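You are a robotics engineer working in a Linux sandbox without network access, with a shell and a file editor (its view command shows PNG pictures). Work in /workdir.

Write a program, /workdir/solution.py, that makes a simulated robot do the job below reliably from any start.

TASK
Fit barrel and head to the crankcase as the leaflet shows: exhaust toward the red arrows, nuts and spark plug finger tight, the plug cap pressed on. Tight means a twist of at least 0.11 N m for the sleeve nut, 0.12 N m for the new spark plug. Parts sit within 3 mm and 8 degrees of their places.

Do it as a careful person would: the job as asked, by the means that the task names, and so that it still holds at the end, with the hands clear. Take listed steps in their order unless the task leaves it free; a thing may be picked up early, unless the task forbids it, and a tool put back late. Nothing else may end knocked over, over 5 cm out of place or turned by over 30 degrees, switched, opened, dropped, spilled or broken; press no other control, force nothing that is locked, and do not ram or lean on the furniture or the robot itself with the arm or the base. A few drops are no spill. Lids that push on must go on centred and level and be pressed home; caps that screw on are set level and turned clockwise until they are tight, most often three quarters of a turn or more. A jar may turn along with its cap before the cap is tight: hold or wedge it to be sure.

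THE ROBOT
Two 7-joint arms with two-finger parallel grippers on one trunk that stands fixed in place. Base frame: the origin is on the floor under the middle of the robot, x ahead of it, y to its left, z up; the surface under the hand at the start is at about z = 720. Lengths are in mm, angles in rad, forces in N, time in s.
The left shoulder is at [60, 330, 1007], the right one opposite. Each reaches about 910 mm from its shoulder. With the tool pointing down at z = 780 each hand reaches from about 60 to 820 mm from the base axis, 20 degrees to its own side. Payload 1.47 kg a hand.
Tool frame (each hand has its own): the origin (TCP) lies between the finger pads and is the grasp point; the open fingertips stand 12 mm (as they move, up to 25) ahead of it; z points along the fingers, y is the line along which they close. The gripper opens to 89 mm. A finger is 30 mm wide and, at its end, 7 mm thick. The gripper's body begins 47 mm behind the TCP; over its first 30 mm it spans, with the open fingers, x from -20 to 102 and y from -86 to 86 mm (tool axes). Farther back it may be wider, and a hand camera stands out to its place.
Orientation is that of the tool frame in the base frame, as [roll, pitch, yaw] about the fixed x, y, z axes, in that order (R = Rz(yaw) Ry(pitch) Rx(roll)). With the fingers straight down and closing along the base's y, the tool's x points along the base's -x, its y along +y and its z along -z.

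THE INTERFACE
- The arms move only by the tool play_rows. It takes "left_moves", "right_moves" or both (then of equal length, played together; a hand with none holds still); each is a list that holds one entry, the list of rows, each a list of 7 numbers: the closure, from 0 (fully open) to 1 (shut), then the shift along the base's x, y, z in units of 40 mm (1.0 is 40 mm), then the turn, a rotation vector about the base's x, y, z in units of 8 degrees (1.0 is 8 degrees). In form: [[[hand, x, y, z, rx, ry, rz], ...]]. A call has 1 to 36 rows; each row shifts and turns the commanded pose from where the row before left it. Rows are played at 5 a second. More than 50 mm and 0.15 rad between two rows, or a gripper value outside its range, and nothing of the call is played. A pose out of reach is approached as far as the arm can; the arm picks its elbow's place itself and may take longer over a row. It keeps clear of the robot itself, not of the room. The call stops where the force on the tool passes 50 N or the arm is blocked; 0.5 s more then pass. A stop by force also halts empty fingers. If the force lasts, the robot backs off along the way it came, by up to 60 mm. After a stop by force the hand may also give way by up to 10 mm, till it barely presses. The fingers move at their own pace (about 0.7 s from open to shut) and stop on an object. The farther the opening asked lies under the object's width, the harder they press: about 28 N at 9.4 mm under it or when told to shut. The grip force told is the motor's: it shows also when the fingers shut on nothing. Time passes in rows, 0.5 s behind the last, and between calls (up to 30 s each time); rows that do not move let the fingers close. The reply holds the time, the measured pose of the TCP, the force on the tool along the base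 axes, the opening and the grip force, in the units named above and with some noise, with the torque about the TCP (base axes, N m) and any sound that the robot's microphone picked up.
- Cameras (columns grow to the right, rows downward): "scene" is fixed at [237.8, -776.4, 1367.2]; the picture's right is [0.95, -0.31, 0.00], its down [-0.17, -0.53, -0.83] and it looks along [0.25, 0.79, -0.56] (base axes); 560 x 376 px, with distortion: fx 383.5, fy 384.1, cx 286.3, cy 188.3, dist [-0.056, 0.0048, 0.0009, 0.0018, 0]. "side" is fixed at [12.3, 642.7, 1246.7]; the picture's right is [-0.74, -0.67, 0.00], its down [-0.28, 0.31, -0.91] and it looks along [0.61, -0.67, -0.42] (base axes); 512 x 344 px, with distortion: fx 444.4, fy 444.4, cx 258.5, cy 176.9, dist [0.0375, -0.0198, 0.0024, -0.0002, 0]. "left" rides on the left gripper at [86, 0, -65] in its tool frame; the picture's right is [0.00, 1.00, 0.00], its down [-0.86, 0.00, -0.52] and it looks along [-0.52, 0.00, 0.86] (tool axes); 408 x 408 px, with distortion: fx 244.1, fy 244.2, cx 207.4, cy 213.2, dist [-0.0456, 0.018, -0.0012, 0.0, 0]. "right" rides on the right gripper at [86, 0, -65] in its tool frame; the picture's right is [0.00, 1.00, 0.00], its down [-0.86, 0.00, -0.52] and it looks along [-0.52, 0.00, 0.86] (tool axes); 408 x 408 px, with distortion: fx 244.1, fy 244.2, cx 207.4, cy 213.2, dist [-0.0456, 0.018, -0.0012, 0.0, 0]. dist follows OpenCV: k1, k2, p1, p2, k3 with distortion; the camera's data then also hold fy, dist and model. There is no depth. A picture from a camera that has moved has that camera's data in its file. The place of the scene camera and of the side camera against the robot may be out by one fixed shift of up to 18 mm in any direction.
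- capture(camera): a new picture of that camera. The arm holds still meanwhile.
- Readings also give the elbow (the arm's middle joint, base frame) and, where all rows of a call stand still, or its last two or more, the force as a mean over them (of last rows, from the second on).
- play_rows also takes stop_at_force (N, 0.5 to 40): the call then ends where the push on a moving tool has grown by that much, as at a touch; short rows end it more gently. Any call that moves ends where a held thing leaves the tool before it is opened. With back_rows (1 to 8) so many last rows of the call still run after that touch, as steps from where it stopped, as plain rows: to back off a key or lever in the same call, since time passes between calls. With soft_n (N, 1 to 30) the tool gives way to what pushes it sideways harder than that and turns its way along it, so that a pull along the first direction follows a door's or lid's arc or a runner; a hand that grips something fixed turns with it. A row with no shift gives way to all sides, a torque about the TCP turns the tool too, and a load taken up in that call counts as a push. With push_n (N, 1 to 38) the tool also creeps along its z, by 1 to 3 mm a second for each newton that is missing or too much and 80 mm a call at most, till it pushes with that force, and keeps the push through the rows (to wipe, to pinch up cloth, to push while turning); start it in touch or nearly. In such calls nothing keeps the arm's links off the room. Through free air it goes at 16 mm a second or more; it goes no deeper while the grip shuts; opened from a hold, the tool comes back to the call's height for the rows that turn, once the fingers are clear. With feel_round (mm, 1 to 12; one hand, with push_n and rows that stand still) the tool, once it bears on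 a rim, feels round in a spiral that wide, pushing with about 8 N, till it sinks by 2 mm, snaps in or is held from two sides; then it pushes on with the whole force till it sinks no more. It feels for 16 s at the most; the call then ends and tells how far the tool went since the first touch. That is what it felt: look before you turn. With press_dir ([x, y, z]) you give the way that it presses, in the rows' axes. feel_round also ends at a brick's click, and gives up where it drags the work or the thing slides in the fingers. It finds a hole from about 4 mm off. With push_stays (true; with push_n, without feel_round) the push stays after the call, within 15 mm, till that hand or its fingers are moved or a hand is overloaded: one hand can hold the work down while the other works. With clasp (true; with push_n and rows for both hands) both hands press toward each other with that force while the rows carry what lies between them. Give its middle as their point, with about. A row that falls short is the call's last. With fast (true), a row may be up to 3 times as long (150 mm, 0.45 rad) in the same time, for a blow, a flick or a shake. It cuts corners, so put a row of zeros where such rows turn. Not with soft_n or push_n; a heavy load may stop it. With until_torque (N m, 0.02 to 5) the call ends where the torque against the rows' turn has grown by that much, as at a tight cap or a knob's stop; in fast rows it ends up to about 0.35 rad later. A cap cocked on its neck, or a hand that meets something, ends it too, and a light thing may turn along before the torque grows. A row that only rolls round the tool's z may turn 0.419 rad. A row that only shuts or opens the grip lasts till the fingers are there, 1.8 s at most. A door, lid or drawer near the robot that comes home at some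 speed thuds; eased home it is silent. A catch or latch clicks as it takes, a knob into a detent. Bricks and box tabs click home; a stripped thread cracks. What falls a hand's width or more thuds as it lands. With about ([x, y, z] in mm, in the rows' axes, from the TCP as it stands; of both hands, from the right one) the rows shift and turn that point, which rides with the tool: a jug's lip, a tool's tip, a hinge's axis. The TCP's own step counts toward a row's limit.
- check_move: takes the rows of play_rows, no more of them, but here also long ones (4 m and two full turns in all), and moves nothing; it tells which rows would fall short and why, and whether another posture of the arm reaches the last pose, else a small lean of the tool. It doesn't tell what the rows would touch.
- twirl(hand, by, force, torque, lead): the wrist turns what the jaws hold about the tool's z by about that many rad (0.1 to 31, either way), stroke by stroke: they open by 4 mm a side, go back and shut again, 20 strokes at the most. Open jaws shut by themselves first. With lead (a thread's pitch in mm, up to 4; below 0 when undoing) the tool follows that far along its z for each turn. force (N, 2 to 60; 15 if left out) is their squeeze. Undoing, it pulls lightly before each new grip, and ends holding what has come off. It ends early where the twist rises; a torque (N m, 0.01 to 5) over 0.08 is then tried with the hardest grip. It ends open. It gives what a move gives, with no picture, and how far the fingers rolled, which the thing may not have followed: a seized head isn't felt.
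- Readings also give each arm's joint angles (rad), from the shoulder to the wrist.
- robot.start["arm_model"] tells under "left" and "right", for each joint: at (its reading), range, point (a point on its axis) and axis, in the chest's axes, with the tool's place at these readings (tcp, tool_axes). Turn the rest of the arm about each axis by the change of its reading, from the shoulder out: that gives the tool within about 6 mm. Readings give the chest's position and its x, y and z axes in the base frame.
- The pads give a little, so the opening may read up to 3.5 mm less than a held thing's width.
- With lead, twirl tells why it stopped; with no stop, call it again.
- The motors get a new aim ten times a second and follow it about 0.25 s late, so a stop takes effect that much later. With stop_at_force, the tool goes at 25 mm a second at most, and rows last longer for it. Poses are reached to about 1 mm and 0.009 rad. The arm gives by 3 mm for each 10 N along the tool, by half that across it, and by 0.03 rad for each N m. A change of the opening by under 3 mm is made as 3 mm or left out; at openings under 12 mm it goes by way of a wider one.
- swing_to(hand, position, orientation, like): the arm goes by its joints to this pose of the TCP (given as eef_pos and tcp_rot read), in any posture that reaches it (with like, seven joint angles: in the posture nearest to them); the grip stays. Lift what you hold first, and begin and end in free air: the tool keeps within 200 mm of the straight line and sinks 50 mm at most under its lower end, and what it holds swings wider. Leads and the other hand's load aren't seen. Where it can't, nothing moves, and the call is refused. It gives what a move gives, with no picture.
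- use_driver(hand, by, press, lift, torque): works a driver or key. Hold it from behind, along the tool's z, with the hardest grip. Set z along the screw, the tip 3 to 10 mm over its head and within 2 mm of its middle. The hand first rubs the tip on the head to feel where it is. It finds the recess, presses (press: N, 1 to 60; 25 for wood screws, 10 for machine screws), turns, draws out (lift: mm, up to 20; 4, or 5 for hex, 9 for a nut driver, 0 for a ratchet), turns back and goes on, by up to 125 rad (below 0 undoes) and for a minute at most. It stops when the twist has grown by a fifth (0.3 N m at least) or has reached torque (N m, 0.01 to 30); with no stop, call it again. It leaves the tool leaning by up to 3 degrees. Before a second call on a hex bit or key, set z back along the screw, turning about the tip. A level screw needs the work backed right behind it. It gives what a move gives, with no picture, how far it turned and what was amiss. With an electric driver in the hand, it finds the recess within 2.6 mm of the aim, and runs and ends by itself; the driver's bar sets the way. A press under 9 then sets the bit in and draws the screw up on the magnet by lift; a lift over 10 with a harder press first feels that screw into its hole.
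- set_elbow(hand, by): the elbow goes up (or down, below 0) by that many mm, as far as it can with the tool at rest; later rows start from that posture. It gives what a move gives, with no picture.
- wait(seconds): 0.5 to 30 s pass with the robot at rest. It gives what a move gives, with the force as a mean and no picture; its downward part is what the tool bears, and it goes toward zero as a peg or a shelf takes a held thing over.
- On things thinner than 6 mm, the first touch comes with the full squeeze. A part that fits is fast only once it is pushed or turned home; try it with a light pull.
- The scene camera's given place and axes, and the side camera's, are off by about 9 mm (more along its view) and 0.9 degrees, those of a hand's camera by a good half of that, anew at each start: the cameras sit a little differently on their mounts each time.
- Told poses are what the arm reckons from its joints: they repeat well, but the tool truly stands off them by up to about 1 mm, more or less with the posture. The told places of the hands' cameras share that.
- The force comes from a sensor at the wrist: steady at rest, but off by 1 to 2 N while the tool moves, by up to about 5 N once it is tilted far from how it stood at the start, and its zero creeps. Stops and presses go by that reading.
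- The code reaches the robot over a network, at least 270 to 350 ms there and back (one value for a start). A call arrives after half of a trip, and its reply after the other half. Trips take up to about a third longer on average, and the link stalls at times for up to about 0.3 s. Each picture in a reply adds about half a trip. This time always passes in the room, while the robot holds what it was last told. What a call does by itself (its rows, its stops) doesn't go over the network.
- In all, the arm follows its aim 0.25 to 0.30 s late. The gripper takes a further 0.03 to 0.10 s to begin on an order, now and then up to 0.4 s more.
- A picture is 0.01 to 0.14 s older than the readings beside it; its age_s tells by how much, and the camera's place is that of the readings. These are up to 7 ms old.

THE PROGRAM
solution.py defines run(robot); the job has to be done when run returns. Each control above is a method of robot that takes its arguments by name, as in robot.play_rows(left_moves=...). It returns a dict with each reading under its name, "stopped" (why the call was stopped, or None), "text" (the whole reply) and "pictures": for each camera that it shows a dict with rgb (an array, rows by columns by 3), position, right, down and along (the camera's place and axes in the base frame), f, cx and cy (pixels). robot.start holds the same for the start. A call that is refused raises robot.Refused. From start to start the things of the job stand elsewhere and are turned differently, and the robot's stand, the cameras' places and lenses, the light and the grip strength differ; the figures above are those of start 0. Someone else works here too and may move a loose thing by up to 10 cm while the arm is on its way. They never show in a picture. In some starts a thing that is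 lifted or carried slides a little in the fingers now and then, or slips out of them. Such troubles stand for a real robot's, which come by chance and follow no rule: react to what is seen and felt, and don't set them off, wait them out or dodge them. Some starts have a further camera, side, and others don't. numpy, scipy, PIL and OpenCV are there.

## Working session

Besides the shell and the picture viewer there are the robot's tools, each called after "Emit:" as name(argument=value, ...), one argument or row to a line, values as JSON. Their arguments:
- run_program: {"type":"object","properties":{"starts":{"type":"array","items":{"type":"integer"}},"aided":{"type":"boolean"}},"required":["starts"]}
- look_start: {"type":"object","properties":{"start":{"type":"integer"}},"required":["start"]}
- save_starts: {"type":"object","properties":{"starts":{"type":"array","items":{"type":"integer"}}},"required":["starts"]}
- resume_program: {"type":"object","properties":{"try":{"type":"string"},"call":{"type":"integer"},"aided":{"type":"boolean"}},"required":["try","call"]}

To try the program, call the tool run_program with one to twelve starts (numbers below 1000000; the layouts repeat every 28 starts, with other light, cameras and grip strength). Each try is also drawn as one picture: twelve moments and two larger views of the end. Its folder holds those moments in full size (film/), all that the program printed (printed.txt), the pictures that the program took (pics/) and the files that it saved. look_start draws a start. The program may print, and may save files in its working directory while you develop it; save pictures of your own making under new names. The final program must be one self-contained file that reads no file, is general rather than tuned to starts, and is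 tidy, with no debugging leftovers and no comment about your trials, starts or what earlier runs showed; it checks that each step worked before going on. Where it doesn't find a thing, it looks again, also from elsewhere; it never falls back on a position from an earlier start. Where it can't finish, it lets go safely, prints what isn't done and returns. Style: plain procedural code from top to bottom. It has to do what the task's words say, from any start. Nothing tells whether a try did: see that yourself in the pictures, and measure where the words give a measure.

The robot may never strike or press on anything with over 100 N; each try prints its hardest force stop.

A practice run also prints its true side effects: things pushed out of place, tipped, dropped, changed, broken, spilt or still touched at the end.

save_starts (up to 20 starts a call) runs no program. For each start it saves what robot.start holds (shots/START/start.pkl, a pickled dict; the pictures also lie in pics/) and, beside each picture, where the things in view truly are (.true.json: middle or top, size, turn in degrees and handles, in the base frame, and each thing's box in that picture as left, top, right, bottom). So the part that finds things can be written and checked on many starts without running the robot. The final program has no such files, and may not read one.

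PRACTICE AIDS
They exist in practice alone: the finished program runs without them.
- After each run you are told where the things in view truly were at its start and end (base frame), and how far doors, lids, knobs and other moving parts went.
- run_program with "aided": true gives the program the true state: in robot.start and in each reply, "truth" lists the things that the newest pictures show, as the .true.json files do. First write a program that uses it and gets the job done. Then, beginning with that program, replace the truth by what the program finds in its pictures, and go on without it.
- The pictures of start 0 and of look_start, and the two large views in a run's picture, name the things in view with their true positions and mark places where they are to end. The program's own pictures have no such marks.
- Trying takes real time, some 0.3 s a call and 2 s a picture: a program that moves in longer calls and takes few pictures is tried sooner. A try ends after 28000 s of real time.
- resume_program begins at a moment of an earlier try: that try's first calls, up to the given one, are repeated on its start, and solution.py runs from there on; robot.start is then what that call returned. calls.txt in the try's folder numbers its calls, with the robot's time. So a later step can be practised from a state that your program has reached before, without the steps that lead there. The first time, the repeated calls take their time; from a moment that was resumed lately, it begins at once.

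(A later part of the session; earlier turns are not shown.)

```bash
cd /workdir; wc -l src/*.py; ls dev; cat src/a_base.py
```

```text
  433 src/a_base.py
  295 src/b_vision.py
  291 src/c_plan.py
  316 src/d_find.py
  284 src/e_hand.py
  162 src/y_main.py
 1781 total
__pycache__
base.py
build.py
data.py
dv.py
ex.py
geo.py
kin.py
lay.py
lg.sh
lib.py
m1.py
m10.py
m2.py
m3.py
m4.py
m5.py
m6.py
m7.py
m8.py
m9.py
mock.py
mount0.pkl
off.py
off0_left.npy
off0_right.npy
show.py
smoke.py
strokes.py
sub.py
t1.py
t_ik.py
t_plan.py
t_rod.py
t_rough.py
t_way.py
tq.py
tries.py
tw_press.py
wrap.py
x1.py
x_flat.py
x_survey.py
import cv2
import numpy as np
from scipy.ndimage import map_coordinates
from scipy.sparse.csgraph import dijkstra
from scipy.spatial.transform import Rotation

HANDS = ('left', 'right')
UP = np.array([0., 0., 1.])
OPEN = 88.8
CAMERA = np.array([86., 0., -65.])
STILL = (np.zeros(3), np.zeros(3))

# Heights in the base frame (mm).
BENCH, BOARD, PLATE, DECK, STUD_TOP = 720., 732., 740., 827.6, 938.
BARREL_TOP, HEAD_FOOT = 901., 902.8
STUDS = np.array([(27., 27., 0.), (27., -27., 0.), (-27., 27., 0.), (-27., -27., 0.)])

# Where the board's rails and pegs, fixed relative to the crankcase, hold a thin part's top.
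HOLDERS = {'base gasket': [(70, 185, 745.5)], 'head gasket': [(70, 300, 745.5)],
           'washer': [(70, y, 743.6) for y in (-160, -210, -260, -310)]}

# What is known of the robot and the room; filled in as the job goes on.
W = {}


class Trouble(Exception):
    """A step did not work out; it may be tried again."""


# ---------------------------------------------------------------- geometry

def turn(axis, degrees):
    return Rotation.from_rotvec(np.multiply.outer(np.radians(degrees), axis)).as_matrix()


def rotvec(R):
    return Rotation.from_matrix(R).as_rotvec()


def unit(v):
    return v / (np.linalg.norm(v, axis=-1, keepdims=True) + 1e-12)


def heading(v):
    return np.degrees(np.arctan2(v[1], v[0]))


def align(a, b):
    """The shortest turn that takes direction a to b."""
    axis = np.cross(a, b)
    return Rotation.from_rotvec(unit(axis) * np.arctan2(np.linalg.norm(axis), a @ b)).as_matrix()


def tool(yaw, tilt=0.):
    """Fingers down, camera on the side that yaw points to; a tilt leans the fingers that way."""
    return turn(UP, yaw) @ turn([0, -1, 0], tilt) @ np.diag([1., -1., -1.])


def tip(width):
    """How far the fingertips stand ahead of the TCP at this opening."""
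    return np.sqrt(55 ** 2 - (width / 2 - 8.935) ** 2) - 29.84


def at(x, y, z):
    """A place given relative to the crankcase (x away from the exhaust side), at height z."""
    centre, R = W['engine']
    return R @ [x, y, 0.] + [centre[0], centre[1], z]


# -------------------------------------------------------------- kinematics

def learn_arms(start):
    chest, axes = np.array(start['chest position']), np.array(start['chest axes']).T
    W['arm'] = {}
    for hand in HANDS:
        model = start['arm_model'][hand]
        axis = unit(np.array(model['axis']) @ axes.T)
        cross = np.cross(np.eye(3), axis[:, None])
        low, high = np.array(model['range']).T
        W['arm'][hand] = dict(at=np.array(model['at']), low=low + 0.03, high=high - 0.03, axis=axis, cross=cross,
                              square=cross @ cross, point=np.array(model['point']) @ axes.T + chest,
                              tcp=axes @ model['tcp'] + chest, R=axes @ np.array(model['tool_axes']).T)


def shoulder(hand):
    return W['arm'][hand]['point'][0]


def forward(hand, q):
    """Tool places and axes, joint places and axes, for rows of joint angles."""
    arm = W['arm'][hand]
    change = (q - arm['at'])[:, :, None, None]
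    turns = np.eye(3) + np.sin(change) * arm['cross'] + (1 - np.cos(change)) * arm['square']
    R, shift = np.tile(np.eye(3), (len(q), 1, 1)), np.zeros((len(q), 3))
    points, axes = np.empty((2, len(q), 7, 3))
    for i in range(7):
        points[:, i], axes[:, i] = R @ arm['point'][i] + shift, R @ arm['axis'][i]
        R = R @ turns[:, i]
        shift = points[:, i] - R @ arm['point'][i]
    return R @ arm['tcp'] + shift, R @ arm['R'], points, axes


def strain(hand, q):
    """How awkward postures are (elbow or wrist rolled, joints near their ends), and the slope of that."""
    arm = W['arm'][hand]
    weight, off = np.array([0, 0, 1., 0, 0.5, 0, 0.02]), q - [0, 0, -0.3, 0, 0, 0, 0]
    over = np.maximum(q - arm['high'] + 0.45, 0) + np.minimum(q - arm['low'] - 0.3, 0)
    return (weight * off ** 2 + 6 * over ** 2).sum(1), weight * off + 6 * over


def inverse(hand, p, R, q=None, steps=12):
    """Joint angles for rows of poses, and how far they fall short: as rows would move from q, else the easiest."""
    arm = W['arm'][hand]
    free = q is None
    if free:
        out = p - shoulder(hand)
        q = np.tile([0, 0.2, -0.3, 1.7, 0, 1.0, 0], (len(p), 1))
        q[:, 0] = np.arctan2(out[:, 1], out[:, 0]) * arm['axis'][0, 2] + 0.3
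        _, seed, _, axes = forward(hand, q)
        twist = seed.transpose(0, 2, 1) @ R
        q[:, 6] = np.arctan2(twist[:, 1, 0] - twist[:, 0, 1], twist[:, 0, 0] + twist[:, 1, 1])
        q[:, 6] *= np.sign(axes[0, 6] @ seed[0, :, 2])
        steps = 36
    q = np.array(np.broadcast_to(q, (len(p), 7)))
    for step in range(steps + 1):
        here, Rh, points, axes = forward(hand, q)
        error = np.c_[p - here, 300 * rotvec(R @ Rh.transpose(0, 2, 1))]
        if step == steps or (not free and np.abs(error).max() < 0.05):
            break
        J = np.concatenate([np.cross(axes, here[:, None] - points), 300 * axes], 2)
        damped = J.transpose(0, 2, 1) @ J + np.eye(6) * (30 + 40 * np.linalg.norm(error, axis=1))[:, None, None]
        pull = -0.3 * strain(hand, q)[1] if free and 4 < step < steps - 8 else 0 * q
        change = pull + (J @ np.linalg.solve(damped, (error - np.einsum('nj,njk->nk', pull, J))[..., None]))[..., 0]
        q = q + change * np.minimum(1, 0.4 / (np.abs(change).max(1, keepdims=True) + 1e-9))
        if free and step < 12:
            q[:, 6] = (q[:, 6] + np.pi) % (2 * np.pi) - np.pi
        else:
            q = np.clip(q, arm['low'], arm['high'])
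    return q, np.linalg.norm(error, axis=1)


def usable(hand, q):
    """Whether postures leave room for small corrections: the elbow not straight, no joint at its end."""
    arm = W['arm'][hand]
    return (q[:, 3] > 0.6) & (q > arm['low'] + 0.06).all(1) & (q < arm['high'] - 0.06).all(1)


# -------------------------------------------------------------- clearances

def block(centre, half_x, half_y, top, bottom=0., corner=0., R=None):
    """An upright box with rounded corners, lined up with the crankcase unless R is given."""
    R = W['engine'][1] if R is None else R
    return [centre[0], centre[1], R[0, 0], R[1, 0], half_x - corner, half_y - corner, corner, bottom, top]


def fixtures():
    """The board and what is fixed on and around it, by name."""
    found = {'bench': block(at(0, 0, 0), 2000, 2000, BENCH),
             'board': block(at(-30, 0, 0), 165, 390, BOARD),
             'plate': block(at(0, 0, 0), 75, 90, PLATE),
             'case': block(at(0, 0, 0), 54, 42, DECK, corner=12),
             'shaft': block(at(0, -6, 0), 12, 74, 792, 760),
             'shelf': block(at(450, 25, 0), 257, 385, 850, 805),
             'on shelf': block(at(500, 25, 0), 255, 385, 1050, 805),
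             'left clutter': block(at(100, 800, 0), 300, 290, 930),
             'right clutter': block(at(0, -900, 0), 300, 290, 830),
             'far clutter': block(at(400, -600, 0), 260, 260, 790, corner=70),
             'stand': block([-100, 0], 250, 700, 750, R=np.eye(3)),
             'post': block([-100, 0], 40, 40, 1600, R=np.eye(3)),
             'holder': block(at(-57, -180, 0), 12, 12, 749, corner=12)}
    for k, (x, y) in enumerate([(1, 0), (-1, 0), (0, 1), (0, -1)]):
        found['jig %d' % k] = block(at(81 * x, 96 * y, 0), 5 + 16 * abs(y), 5 + 16 * abs(x), 739)
        found['peg %d' % k] = block(at(*HOLDERS['washer'][k]), 6, 6, 743, corner=6)
    edge, R = W['leaflet'] or (at(158, 110, 0), W['engine'][1])
    for top, below in ((875, 850), (905, 875), (945, 905), (1000, 945), (1070, 1000), (1160, 1070)):
        found['leaflet %d' % top] = block(edge + R @ [98 + (below - 850) / 3, 85, 0], 100, 220, top, 850, R=R)
    for hand in HANDS:
        found[hand + ' arm base'] = block(shoulder(hand), 70, 70, 1080, corner=70)
    for name in ('base gasket', 'head gasket'):
        found['rails of ' + name] = block(at(*HOLDERS[name][0]), 35, 30, 744)
    return found


def part_block(part):
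    p, R, kind = part['p'], part['R'], KINDS[part['kind']]
    if 'radius' not in kind:
        (x0, y0, _), (x1, y1, z1) = kind['box']
        return block(p + R @ [(x0 + x1) / 2, 0, 0], (x1 - x0) / 2, (y1 - y0) / 2, p[2] + z1, corner=8, R=R)
    half, radius, rise, run = kind['box'][1][2], kind['radius'], abs(R[2, 2]), np.hypot(*R[:2, 2])
    return block(p, half * run + radius * rise, radius, p[2] + half * rise + radius * run, corner=2,
                 R=turn(UP, heading(R[:, 2])))


def obstacles(without=None, unseen=True):
    """The fixtures, the engine as far as it is built, the loose parts but for one, and room not yet looked into."""
    loose = [part_block(part) for part in W['loose'] if part is not without]
    return np.array([*W['fixtures'].values(), *sum(W['built'].values(), []), *loose, *W['unseen'] * unseen])


def other_arm(hand, q=None):
    """Blocks round the other arm, as it stands or in posture q."""
    p, _, points, _ = (v[0] for v in forward(other(hand), (joints(other(hand)) if q is None else q)[None]))
    balls = [(p + 95 * UP, 125)] + [(points[3] + share * (points[end] - points[3]), 75)
                                    for end in (1, 4) for share in (0, 0.35, 0.7, 1)]
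    return np.array([block(middle, r, r, middle[2] + r, middle[2] - r, r, np.eye(3)) for middle, r in balls])


def gaps(balls, radii, blocks, far=40.):
    """For sets of balls (sets, balls, 3), the gap that each ball leaves to the nearest block, if that is not far."""
    low, high = balls.min((0, 1)) - radii.max() - far, balls.max((0, 1)) + radii.max() + far
    least = np.full(balls.shape[:2], far + radii.max(), np.float32)
    x, y, z = np.moveaxis(balls.astype(np.float32), 2, 0)
    for cx, cy, cos, sin, hx, hy, corner, bottom, top in blocks.astype(np.float32):
        size = np.array([abs(cos) * hx + abs(sin) * hy, abs(sin) * hx + abs(cos) * hy]) + corner
        if top < low[2] or np.any([cx, cy] + size < low[:2]) or np.any([cx, cy] - size > high[:2]):
            continue
        a = np.abs((x - cx) * cos + (y - cy) * sin) - hx
        b = np.abs((y - cy) * cos - (x - cx) * sin) - hy
        side = np.hypot(np.maximum(a, 0), np.maximum(b, 0)) + np.minimum(np.maximum(a, b), 0) - corner
        over = np.maximum(z - top, bottom - z)
        least = np.minimum(least, np.hypot(np.maximum(side, 0), np.maximum(over, 0))
                           + np.minimum(np.maximum(side, over), 0))
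    return least - radii


def hand_balls(width):
    """Balls (x, y, z, radius; tool frame) that cover the gripper; all but the fingers' include a margin."""
    half, end, swing = width / 2, tip(width), 0.85 * (1 - width / OPEN)
    balls = [(x, half + y, end - z, 0) for x in (-15, -7.5, 0, 7.5, 15)
             for y, z in ((0, 0), (7, 0), (7, 7), (12, 14), (12, 24), (12, 36), (0, 12))]
    root = np.array([half + 9, end - 46])
    bend = [28 + 52 * np.cos(swing) - 23 * np.sin(swing), -92 + 52 * np.sin(swing) + 23 * np.cos(swing)]
    balls += [(0, *(root + t * (bend - root)), r) for t, r in ((0, 15), (0.5, 13), (1, 13))]
    balls += [(0, 34, -70, 28), (0, 26, -100, 35), (0, 16, -135, 41), (0, 48, -54, 11), (-46, 12, -90, 16),
              (-46, 12, -114, 16), (14, 22, -55, 13), (-14, 22, -55, 13)]
    balls += [(x, -y, z, r) for x, y, z, r in balls]
    balls += [(0, 0, -70, 28), (94, 0, -83, 29), (62, 0, -108, 14), (0, 0, -175, 48), (0, 0, -215, 48),
              (0, 0, -255, 50)]
    return np.array(balls, float)


def load_balls(hand):
    """Balls (tool frame) over the faces of what the hand holds."""
    held = W['held']
    if not held or held['hand'] != hand:
        return np.zeros((0, 4))
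    grid = np.meshgrid(*[np.linspace(a, b, int((b - a) / 24) + 2) for a, b in zip(*KINDS[held['kind']]['box'])])
    points = np.stack(grid, -1).reshape(-1, 3) @ held['R'].T + held['p']
    return np.c_[points, np.zeros(len(points))]


def hand_gap(p, R, balls, blocks):
    return gaps(p[:, None] + balls[:, :3] @ R.transpose(0, 2, 1), balls[:, 3], blocks).min(1)


def arm_gap(hand, q, blocks):
    points = forward(hand, q)[2]
    share = np.linspace(0, 1, 5)[:, None]
    balls = points[:, None, 4] * (1 - share) + points[:, None, 3] * share
    return gaps(balls, np.array([68., 60, 60, 62, 70]), blocks).min(1)


# ------------------------------------------------------------------ moving

def other(hand):
    return HANDS[hand == HANDS[0]]


def pose(hand):
    now = W['now']
    return np.array(now[hand + '_eef_pos'], float), Rotation.from_euler('xyz', now[hand + '_tcp_rot']).as_matrix()


def joints(hand):
    return np.array(W['now'][hand + '_joint angles'], float)


def opening(hand):
    return W['now'][hand + '_gripper_width']


def call(name, **arguments):
    try:
        W['now'] = getattr(W['robot'], name)(**arguments)
    except W['robot'].Refused as refusal:
        raise Trouble('%s was refused: %s' % (name, refusal))
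    W['heard'] += str(W['now'].get('heard', ''))
    return W['now']['stopped']


def play(hand, steps, **options):
    """Plays steps of (shift in mm, rotation vector in rad); returns why they were stopped, if so."""
    closure = float(np.clip(1 - W['asked'][hand] / OPEN, 0, 1))
    rows = [[closure, *map(float, np.divide(d, 40)), *map(float, np.degrees(v) / 8)] for d, v in steps]
    for first in range(0, len(rows), 36):
        if call('play_rows', **{hand + '_moves': [rows[first:first + 36]]}, **options):
            break
    return W['now']['stopped']


def jaws(hand, width):
    W['asked'][hand] = width
    play(hand, [STILL] * 2)


def move(hand, p, R=None, step=30., **options):
    """A straight move; returns why it was stopped, if so."""
    here, Rh = pose(hand)
    d, v = p - here, np.zeros(3) if R is None else rotvec(R @ Rh.T)
    n = int(max(1, np.ceil(np.linalg.norm(d) / step), np.ceil(np.linalg.norm(v) / 0.12)))
    return play(hand, [(d / n, v / n)] * n, **options)


def shift(hand, d, **options):
    return move(hand, pose(hand)[0] + d, **options)


def must_move(hand, p, R=None, **options):
    stopped = move(hand, p, R, **options)
    if stopped or np.linalg.norm(pose(hand)[0] - p) > 8:
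        raise Trouble('the %s hand did not get where it was sent (%s)' % (hand, stopped))


def settle(hand, point, place, R, within=0.4):
    """Brings a point of the tool frame to a place as exactly as the joints' steps allow."""
    for attempt in range(14):
        p, Rh = pose(hand)
        error = place - p - Rh @ point
        angle = rotvec(R @ Rh.T)
        if np.hypot(*error[:2]) < within * (1 + attempt / 14) and abs(error[2]) < 0.7 and np.abs(angle).max() < 0.006:
            return
        if attempt == 0:
            must_move(hand, place - R @ point, R, step=15)
        else:
            dither = W['dice'].normal(0, 0.001, 3)
            must_move(hand, p + 0.7 * error, Rotation.from_rotvec(0.6 * angle + dither).as_matrix() @ Rh)


def swing(hand, q, p=None, R=None, splits=2):
    """A joint move to posture q; a wide one is made in parts, so that it keeps to the way that was checked."""
    way, axes = forward(hand, np.linspace(joints(hand), q, 9))[:2]
    goal, Rg = (way[-1], axes[-1]) if p is None else (p, R)
    wide = (np.linalg.norm(way - np.linspace(way[0], way[-1], 9), axis=1).max() > 140
            or way[:, 2].min() < min(way[0, 2], way[-1, 2]) - 30)
    if not (wide and splits):
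        try:
            stopped = call('swing_to', hand=hand, position=goal.tolist(), like=q.tolist(),
                           orientation=Rotation.from_matrix(Rg).as_euler('xyz').tolist())
        except Trouble:
            if not splits:
                raise
        else:
            if stopped or np.linalg.norm(pose(hand)[0] - goal) > (25 if p is None else 8):
                raise Trouble('the %s arm did not get where it was sent (%s)' % (hand, stopped))
            return
    swing(hand, (joints(hand) + q) / 2, splits=splits - 1)
    swing(hand, q, p, R, splits - 1)


def posture_gaps(hand, q, balls, blocks):
    return np.minimum(hand_gap(*forward(hand, q)[:2], balls, blocks), arm_gap(hand, q, blocks))


def free_way(hand, a, b, balls, blocks):
    """Whether a joint move keeps its distance from all blocks; near its two ends a smaller one will do."""
    length = np.abs(b - a).max()
    way = np.linspace(0, 1, int(length / 0.03) + 4)
    gap = posture_gaps(hand, a + np.outer(way, b - a), balls, blocks)
    return np.all(gap >= np.minimum(18, np.minimum(gap[0] + 40 * length * way, gap[-1] + 40 * length * (1 - way)) - 2))


def headroom(hand, q, balls, blocks):
    """How far straight up from posture q the hand has the most room for a swing, and the posture there."""
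    lifts = np.arange(0., 81, 8)
    p, R = forward(hand, np.tile(q, (len(lifts), 1)))[:2]
    above, short = inverse(hand, p + np.outer(lifts, UP), R, q)
    gap = posture_gaps(hand, above, balls, blocks)
    open_way = np.cumprod((lifts == 0) | (short < 0.5) & usable(hand, above) & (gap > min(gap[0] - 1, 3)))
    best = np.argmax(np.where(open_way, np.minimum(gap, 22) - lifts / 50, -np.inf))
    return lifts[best], above[best]


def find_way(hand, start, goal, balls, blocks):
    """The stops of the shortest free way between two postures, over postures drawn by lot; None if there is none."""
    dice = W['dice']
    seeds = np.linspace(start, goal, 5)[dice.choice(5, 150, p=[0.3, 0.1, 0.2, 0.1, 0.3])]
    places, axes = forward(hand, seeds)[:2]
    away = dice.random((150, 1)) * UP - dice.random((150, 1)) * axes[:, :, 2] + dice.normal(0, 0.35, (150, 3))
    places += unit(away) * dice.uniform(4, 17, (150, 1)) ** 2
    places[:, 2] = np.minimum(places[:, 2], 1170)
    stops = np.vstack([W['home'][hand], inverse(hand, places, axes, seeds, 15)[0]])
    stops = np.vstack([start, goal, stops[usable(hand, stops) & (posture_gaps(hand, stops, balls, blocks) > 8)]])
    low = np.maximum(1060 - forward(hand, stops)[0][:, 2], 0) / 150
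    lengths, checked = np.abs(stops[:, None] - stops).max(2) * (1 + low[:, None] + low) + 0.7, set()
    while len(checked) < 400:
        before, way = dijkstra(lengths, indices=1, return_predecessors=True)[1], [0]
        if before[0] < 0:
            break
        while way[-1] != 1:
            way.append(before[way[-1]])
        for a, b in sorted(set(zip(way, way[1:])) - checked, key=min):
            checked |= {(a, b)}
            if not free_way(hand, stops[a], stops[b], balls, blocks):
                lengths[a, b] = lengths[b, a] = np.inf
                break
        else:
            return stops[way[1:-1]]
    return None


def travel(hand, q, p=None, R=None):
    """Takes the arm to posture q (that of pose p, R); it leaves and enters tight places straight up and down."""
    blocks = np.vstack([obstacles(), other_arm(hand)])
    balls = np.vstack([hand_balls(max(opening(hand), 12)), load_balls(hand)])
    if free_way(hand, joints(hand), q, balls, blocks):
        return swing(hand, q, p, R)
    lift, _ = headroom(hand, joints(hand), balls, blocks)
    drop, above = (0, q) if p is None else headroom(hand, q, balls, blocks)
    if lift:
        must_move(hand, pose(hand)[0] + lift * UP, step=15)
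    for _ in range(3):
        stops = find_way(hand, joints(hand), above, balls, blocks)
        if stops is not None:
            for stop in stops:
                swing(hand, stop)
            swing(hand, above, None if p is None else p + drop * UP, R)
            return must_move(hand, p, R, step=15) if drop else None
    raise Trouble('no free way for the %s arm' % hand)


def park(hand):
    if np.abs(joints(hand) - W['home'][hand]).max() > 0.25:
        travel(hand, W['home'][hand])
```

```bash
cd /workdir; cat src/e_hand.py
```

```text
# ---------------------------------------------------------------- handling

def felt(hand):
    """The force on the tool; a mean, where the last call gave one."""
    return np.array(W['now'].get(hand + '_mean force', W['now'][hand + '_contact_force']), float)


def gripping(hand):
    return opening(hand) > W['asked'][hand] + 1.5 and W['now'][hand + '_grip_force'] > 8


def holding():
    hand = W['held']['hand']
    return opening(hand) > W['asked'][hand] + 1.5


def check_grip():
    if not holding():
        raise Trouble('the %s slipped out of the fingers' % W['held']['kind'])


def slide(hand, distance, step, limit):
    """Lowers the hand in steps, giving way sideways, till it is that far down or is held up; returns the way left."""
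    play(hand, [STILL] * 2)
    zero, left, give = felt(hand), distance, np.zeros(3)
    bottom = pose(hand)[0][2] - distance
    for _ in range(int(2 * distance / step) + 12):
        if left < 0.5:
            break
        length = min(step, left)
        rows = int(np.ceil(length / 2))
        guard = dict(stop_at_force=limit + 2) if rows > 1 else {}
        stopped = play(hand, [((give - length * UP) / rows, np.zeros(3))] * rows + [STILL] * 2, **guard)
        before, left, push = left, pose(hand)[0][2] - bottom, felt(hand) - zero
        if W['held']:
            check_grip()
        if before - left < 1 if stopped else push[2] > limit:
            break
        give = 0.12 * push * [1, 1, 0] * (np.hypot(*push[:2]) > 1.2 and not stopped)
    return left


def take(part, grip):
    """Takes a loose part with a planned grip, put right by a last look, and lifts it."""
    hand, name, kind = grip['hand'], part['kind'], KINDS[part['kind']]
    go(hand, grip['q'], grip['p'] + grip['rise'] * UP, grip['R'], grip['opening'])
    p, R, score = fit([look(hand)], *outline(part), part['p'], part['R'], (4, 4, 0, 0, 0, 6 * (name != 'washer')))
    turned = R @ part['R'].T
    if score < 0.35 or np.linalg.norm(p - part['p']) > 6 or np.linalg.norm(rotvec(turned)) > 0.2:
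        raise Trouble('the %s is not where it was' % name)
    goal, Rg = p + turned @ (grip['p'] - part['p']), turned @ grip['R']
    part.update(p=p, R=R)
    settle(hand, np.zeros(3), goal + (grip['rise'] - 6) * UP, Rg, 0.6)
    left = slide(hand, pose(hand)[0][2] - goal[2], 30, 6)
    if left < 2.5 and lies_flat(part):
        slide(hand, 16, 1.5, 22)
    if left < 2.5:
        jaws(hand, max(grip['width'] - kind['squeeze'], 0))
    missed = Rg.T @ (pose(hand)[0] - goal) * [1, 0, 1]
    if lies_flat(part):
        shift(hand, 12 * UP, step=2)
    if left >= 2.5 or not gripping(hand) or ('rough' not in grip and abs(opening(hand) - grip['width']) > 4):
        jaws(hand, grip['opening'])
        shift(hand, grip['rise'] * UP)
        raise Trouble('the fingers did not get hold of the %s' % name)
    W['held'] = dict(in_tool(goal + Rg @ missed, Rg, part), hand=hand, had=part['R'])
    W['loose'] = [each for each in W['loose'] if each is not part]
    must_move(hand, goal + grip['rise'] * UP, step=8)
    check_grip()


def load_pose():
    """The place and axes of the held part."""
    held = W['held']
    p, R = pose(held['hand'])
    return p + R @ held['p'], R @ held['R']


def measure_load(in_doubt=False):
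    """Measures how the part sits in the fingers; that it has slid there must show clearly, unless it is suspected."""
    check_grip()
    held = W['held']
    hand, kind = held['hand'], KINDS[held['kind']]
    view, (p, R), (tcp, Rt) = look(hand), load_pose(), pose(hand)
    ray, pads = unit(p - view['place']), tcp + 18 * Rt[:, 2]
    across = unit(np.cross(Rt[:, 1], ray))
    basis = np.array([across, np.cross(ray, across), ray]).T
    firm = fit([view], kind['shape'], kind['colour'], p, R, (1, 0.5, 0.25, 0.5, 1, 0.5), (5, 3, 2, 2), basis)
    slid = max((fit([view], kind['shape'], kind['colour'], pads + swung @ (p - pads) + far * Rt[:, 2], swung @ R,
                    (5, 0.7, 3, 0.7, 7, 0.7), (9, 5, 3, 2, 2), basis)
                for far in (-4, 0, 4, 9) for swung in turn(Rt[:, 1], [0, -10, 10])), key=lambda each: each[2])
    plain = kind['width'] > 25 or (in_doubt and 'radius' in kind)
    p, R, score = slid if slid[2] > (firm[2] + 0.08 if plain else 1.4 * firm[2] + 0.15) else firm
    if score > (0.3 if kind['width'] > 25 or 'radius' in kind else 0.6):
        held.update(in_tool(tcp, Rt, dict(held, p=p, R=R)))
    return view


def let_go(lift):
    hand = W['held']['hand']
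    jaws(hand, min(opening(hand) + 9, OPEN))
    W['held'] = None
    shift(hand, lift * UP, step=10)


def lay_down(place):
    """Lays the held part on a free spot of the board."""
    held = W['held']
    hand, name = held['hand'], held['kind']
    for option in laying_options(hand, held, place, opening(hand))[:1]:
        travel(hand, option['q'], option['p'], option['R'])
        slide(hand, 29, 30, 4)
        p, R = load_pose()
        W['loose'].insert(0, dict(kind=name, p=resting(name, p), R=lying(heading(R[:, 2])) if 'radius' in KINDS[name] else R))
        return let_go(30)
    raise Trouble('no room to lay the %s down' % name)


def fetch(name, place):
    """Takes a part of this kind so that it can be fitted; one that lies awkwardly is first laid somewhere better."""
    for shifts in range(4):
        if not loose(name):
            raise Trouble('no %s was found' % name)
        part = loose(name)[W['dice'].integers(len(loose(name))) if W['shuffle'] > 1 and not shifts else 0]
        grip = plan_fitting(part, place) if examine(part) else None
        if grip:
            return take(part, grip)
        take(part, dict(plan_shifting(part, place), rough=True))
        lay_down(place)
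    raise Trouble('the %s could not be laid so as to fit it' % name)


def upright(hand):
    """The tool's axes, turned so that the held part is upright and, if it is square, in line with the studs."""
    axes = load_pose()[1]
    R = align(axes[:, 2], UP)
    if KINDS[W['held']['kind']]['width'] > 25:
        R = turn(UP, 45 - (heading(W['engine'][1].T @ R @ axes[:, 0]) + 45) % 90) @ R
    return R @ pose(hand)[1]


def engine_offset(view):
    """The shift and turn by which this picture shows the engine off its assumed place, if its head or plate shows."""
    if 'base gasket' in W['wanted']:
        p, R, score = fit([view], PLATE_BODY, 'green', at(0, 0, PLATE), W['engine'][1], (2, 2, 0, 0, 0, 1), (5, 3, 2))
        return (p - at(0, 0, PLATE)) * 0.7 * (score > 0.4), R @ W['engine'][1].T if score > 0.4 else np.eye(3)
    if 'head' not in W['wanted']:
        p, _, score = fit([view], HEAD, 'light', at(0, 0, HEAD_FOOT), W['exhaust'], (1, 1, 0, 0, 0, 0), (3, 2, 2))
        return (p - at(0, 0, HEAD_FOOT)) * min(score / 0.5, 1), np.eye(3)
    return np.zeros(3), np.eye(3)


def feel_on(place):
    """Tries the held part lightly at its place; where it meets a rim there, the hand feels round for the way on."""
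    held = W['held']
    hand, kind = held['hand'], KINDS[held['kind']]
    for attempt, spin in enumerate((0, 0.6, -0.6, 1.2, -1.2)):
        off, turned = engine_offset(look(hand) if attempt and held['kind'] == 'washer' else measure_load(attempt > 0))
        aim = place * [1, 1, 0] + off + (kind['entry'] + 2.5) * UP + 0.4 * attempt * W['dice'].normal(0, [1, 1, 0])
        settle(hand, held['p'], aim, turn(UP, spin) @ turned @ upright(hand))
        if slide(hand, 6, 0.8, kind['touch']) > 1:
            play(hand, [STILL] * 2, push_n=kind['touch'] + 1, feel_round=4 + attempt, press_dir=[0, 0, -1])
            check_grip()
        if load_pose()[0][2] < aim[2] - 4.8:
            return
        shift(hand, (aim[2] + 8 - load_pose()[0][2]) * UP, step=5)
    raise Trouble('the %s did not go on' % held['kind'])


def press(hand, most):
    """Presses down, harder step by step, till a snap is heard or the force is that high; then eases off."""
    play(hand, [STILL] * 2)
    zero = felt(hand)
    for _ in range(40):
        stopped = play(hand, [(-1.2 * UP, np.zeros(3)), STILL, STILL])
        if 'snap' in W['heard'] or stopped or (felt(hand) - zero)[2] > most:
            break
    if 'snap' in W['heard']:
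        shift(hand, -1.5 * UP)
    for _ in range(6):
        if (felt(hand) - zero)[2] > 4:
            shift(hand, (felt(hand) - zero)[2] / 3.5 * UP, step=3)


def put_on(place):
    """Brings the held part over its place, feels for the way on and slides it down."""
    held = W['held']
    hand, name, kind = held['hand'], held['kind'], KINDS[held['kind']]
    measure_load()
    for least in (0.3, -1, -2.5, -5):
        seats = seat_options(hand, held, place, held['had'], least)
        if seats:
            break
    else:
        raise Trouble('the %s cannot be fitted in this grip' % name)
    travel(hand, seats[0]['q'], seats[0]['p'], seats[0]['R'])
    feel_on(place)
    if name == 'washer':
        return
    for _ in range(3):
        slide(hand, load_pose()[0][2] - kind['low'] + 3 * (kind['low'] == kind['home']), kind['step'], kind['push'])
        measure_load()
        if load_pose()[0][2] < kind['low'] + 3:
            return
    raise Trouble('the %s did not slide down' % name)


def press_cap(place):
    """Presses on the cap's top with the shut fingers, for a cap that takes more than a grip on its sides can give."""
    poses = [(*pinch(place * [1, 1, 0] + 1022 * UP, yaw, tilt, 0, 0), tilt / 8)
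             for yaw in range(0, 360, 20) for tilt in (0, 10, 20, 30)]
    p, R, cost = map(np.array, zip(*poses))
    for _, hand, k, q in options(p, R, cost, hand_balls(0), [6, 20], least=0)[:1]:
        go(hand, q, p[k] + 20 * UP, R[k], 0)
        settle(hand, np.zeros(3), p[k] + 5 * UP, R[k], 0.6)
        slide(hand, 12, 1.5, 2)
        press(hand, 43)
        shift(hand, 25 * UP, step=10)
    if 'snap' not in W['heard']:
        raise Trouble('the cap did not snap on')


def twist(hand, place):
    """The torque on the tool about the upright axis through a place."""
    return W['now'][hand + '_wrist_torque'][2] + np.cross(pose(hand)[0] - place, felt(hand))[2] / 1000


def screw_in(name, place):
    """Turns a nut or the plug clockwise, stroke by stroke, until it is tight."""
    top, width, depth, pitch = THREADS[name]
    spot, wide, own = place * [1, 1, 0] + top * UP, 1.155 * width + 7, W['built'][len(W['wanted'])]
    hexagon = own.pop(0)
    try:
        hand, tilt, first, sweep, q = plan_strokes(spot, width, depth)
    finally:
        own.insert(0, hexagon)

    def grip_pose(turned):
        return pinch(spot + pitch * (sweep - turned) / 360 * UP, first - turned, tilt, depth, width)

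    def arc(start, end, **guard):
        """Lets the jaws move, then turns the hand round the part; an open hand is first put back on the arc."""
        count = int(np.ceil(abs(end - start) / (8.4 if tilt else 23.7)))
        p, R = map(np.array, zip(pose(hand), *map(grip_pose, np.linspace(start, end, count + 1))))
        rows = list(zip(np.diff(p, axis=0), rotvec(R[1:] @ R[:-1].transpose(0, 2, 1))))
        rows[0] = tuple(0.7 * part for part in rows[0]) if not gripping(hand) else STILL
        return play(hand, [STILL] + rows + [STILL] * 2, **guard)

    p, R = grip_pose(0)
    go(hand, q, p + 30 * UP, R, wide)
    settle(hand, np.zeros(3), p + 24 * UP, R, 0.6)
    if slide(hand, pose(hand)[0][2] - p[2], 30, 5) > 2:
        raise Trouble('the fingers did not get round the %s' % name)
    turned, skewed, enough = 0, False, FINGER_TIGHT
    for _ in range(14 * 360 // sweep):
        zero, pull, creeps = twist(hand, spot), felt(hand), 3 * skewed
        W['asked'][hand] = width - 12
        for step in range(32):
            if turned > (sweep + 16 if creeps else sweep - 2):
                break
            stopped = arc(turned, turned + 3) if creeps else arc(turned, sweep, until_torque=0.13)
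            if not gripping(hand):
                raise Trouble('the %s is not in the fingers' % name)
            turned = (first - heading(pose(hand)[1][:, 0]) + 60) % 360 - 60
            torque, skewed = twist(hand, spot) - zero, opening(hand) > 1.05 * width
            if creeps and torque > enough:
                jaws(hand, wide)
                return shift(hand, 30 * UP, step=10)
            creeps = max(creeps - 1, 2 * bool(stopped), torque > 0.05 or skewed) * (step < 24)
        enough = max(enough - 0.01 * skewed, FINGER_TIGHT - 0.04)
        spot += 0.08 * (felt(hand) - pull) * [1, 1, 0]
        start = (turned + 30 * (opening(hand) > 1.09 * width) + 5) % 60 - 5
        W['asked'][hand] = wide
        arc(turned, start)
        turned = start
    raise Trouble('the %s did not get tight' % name)


# Of each threaded part: the height of its hexagon's top when home, its width, how deep it is gripped, its pitch.
THREADS = {'nut': (952.4, 14, 10.5, 1.25), 'plug': (957, 21, 9, 1.25)}
FINGER_TIGHT = 0.19
GRIP_PRESS = 22
```

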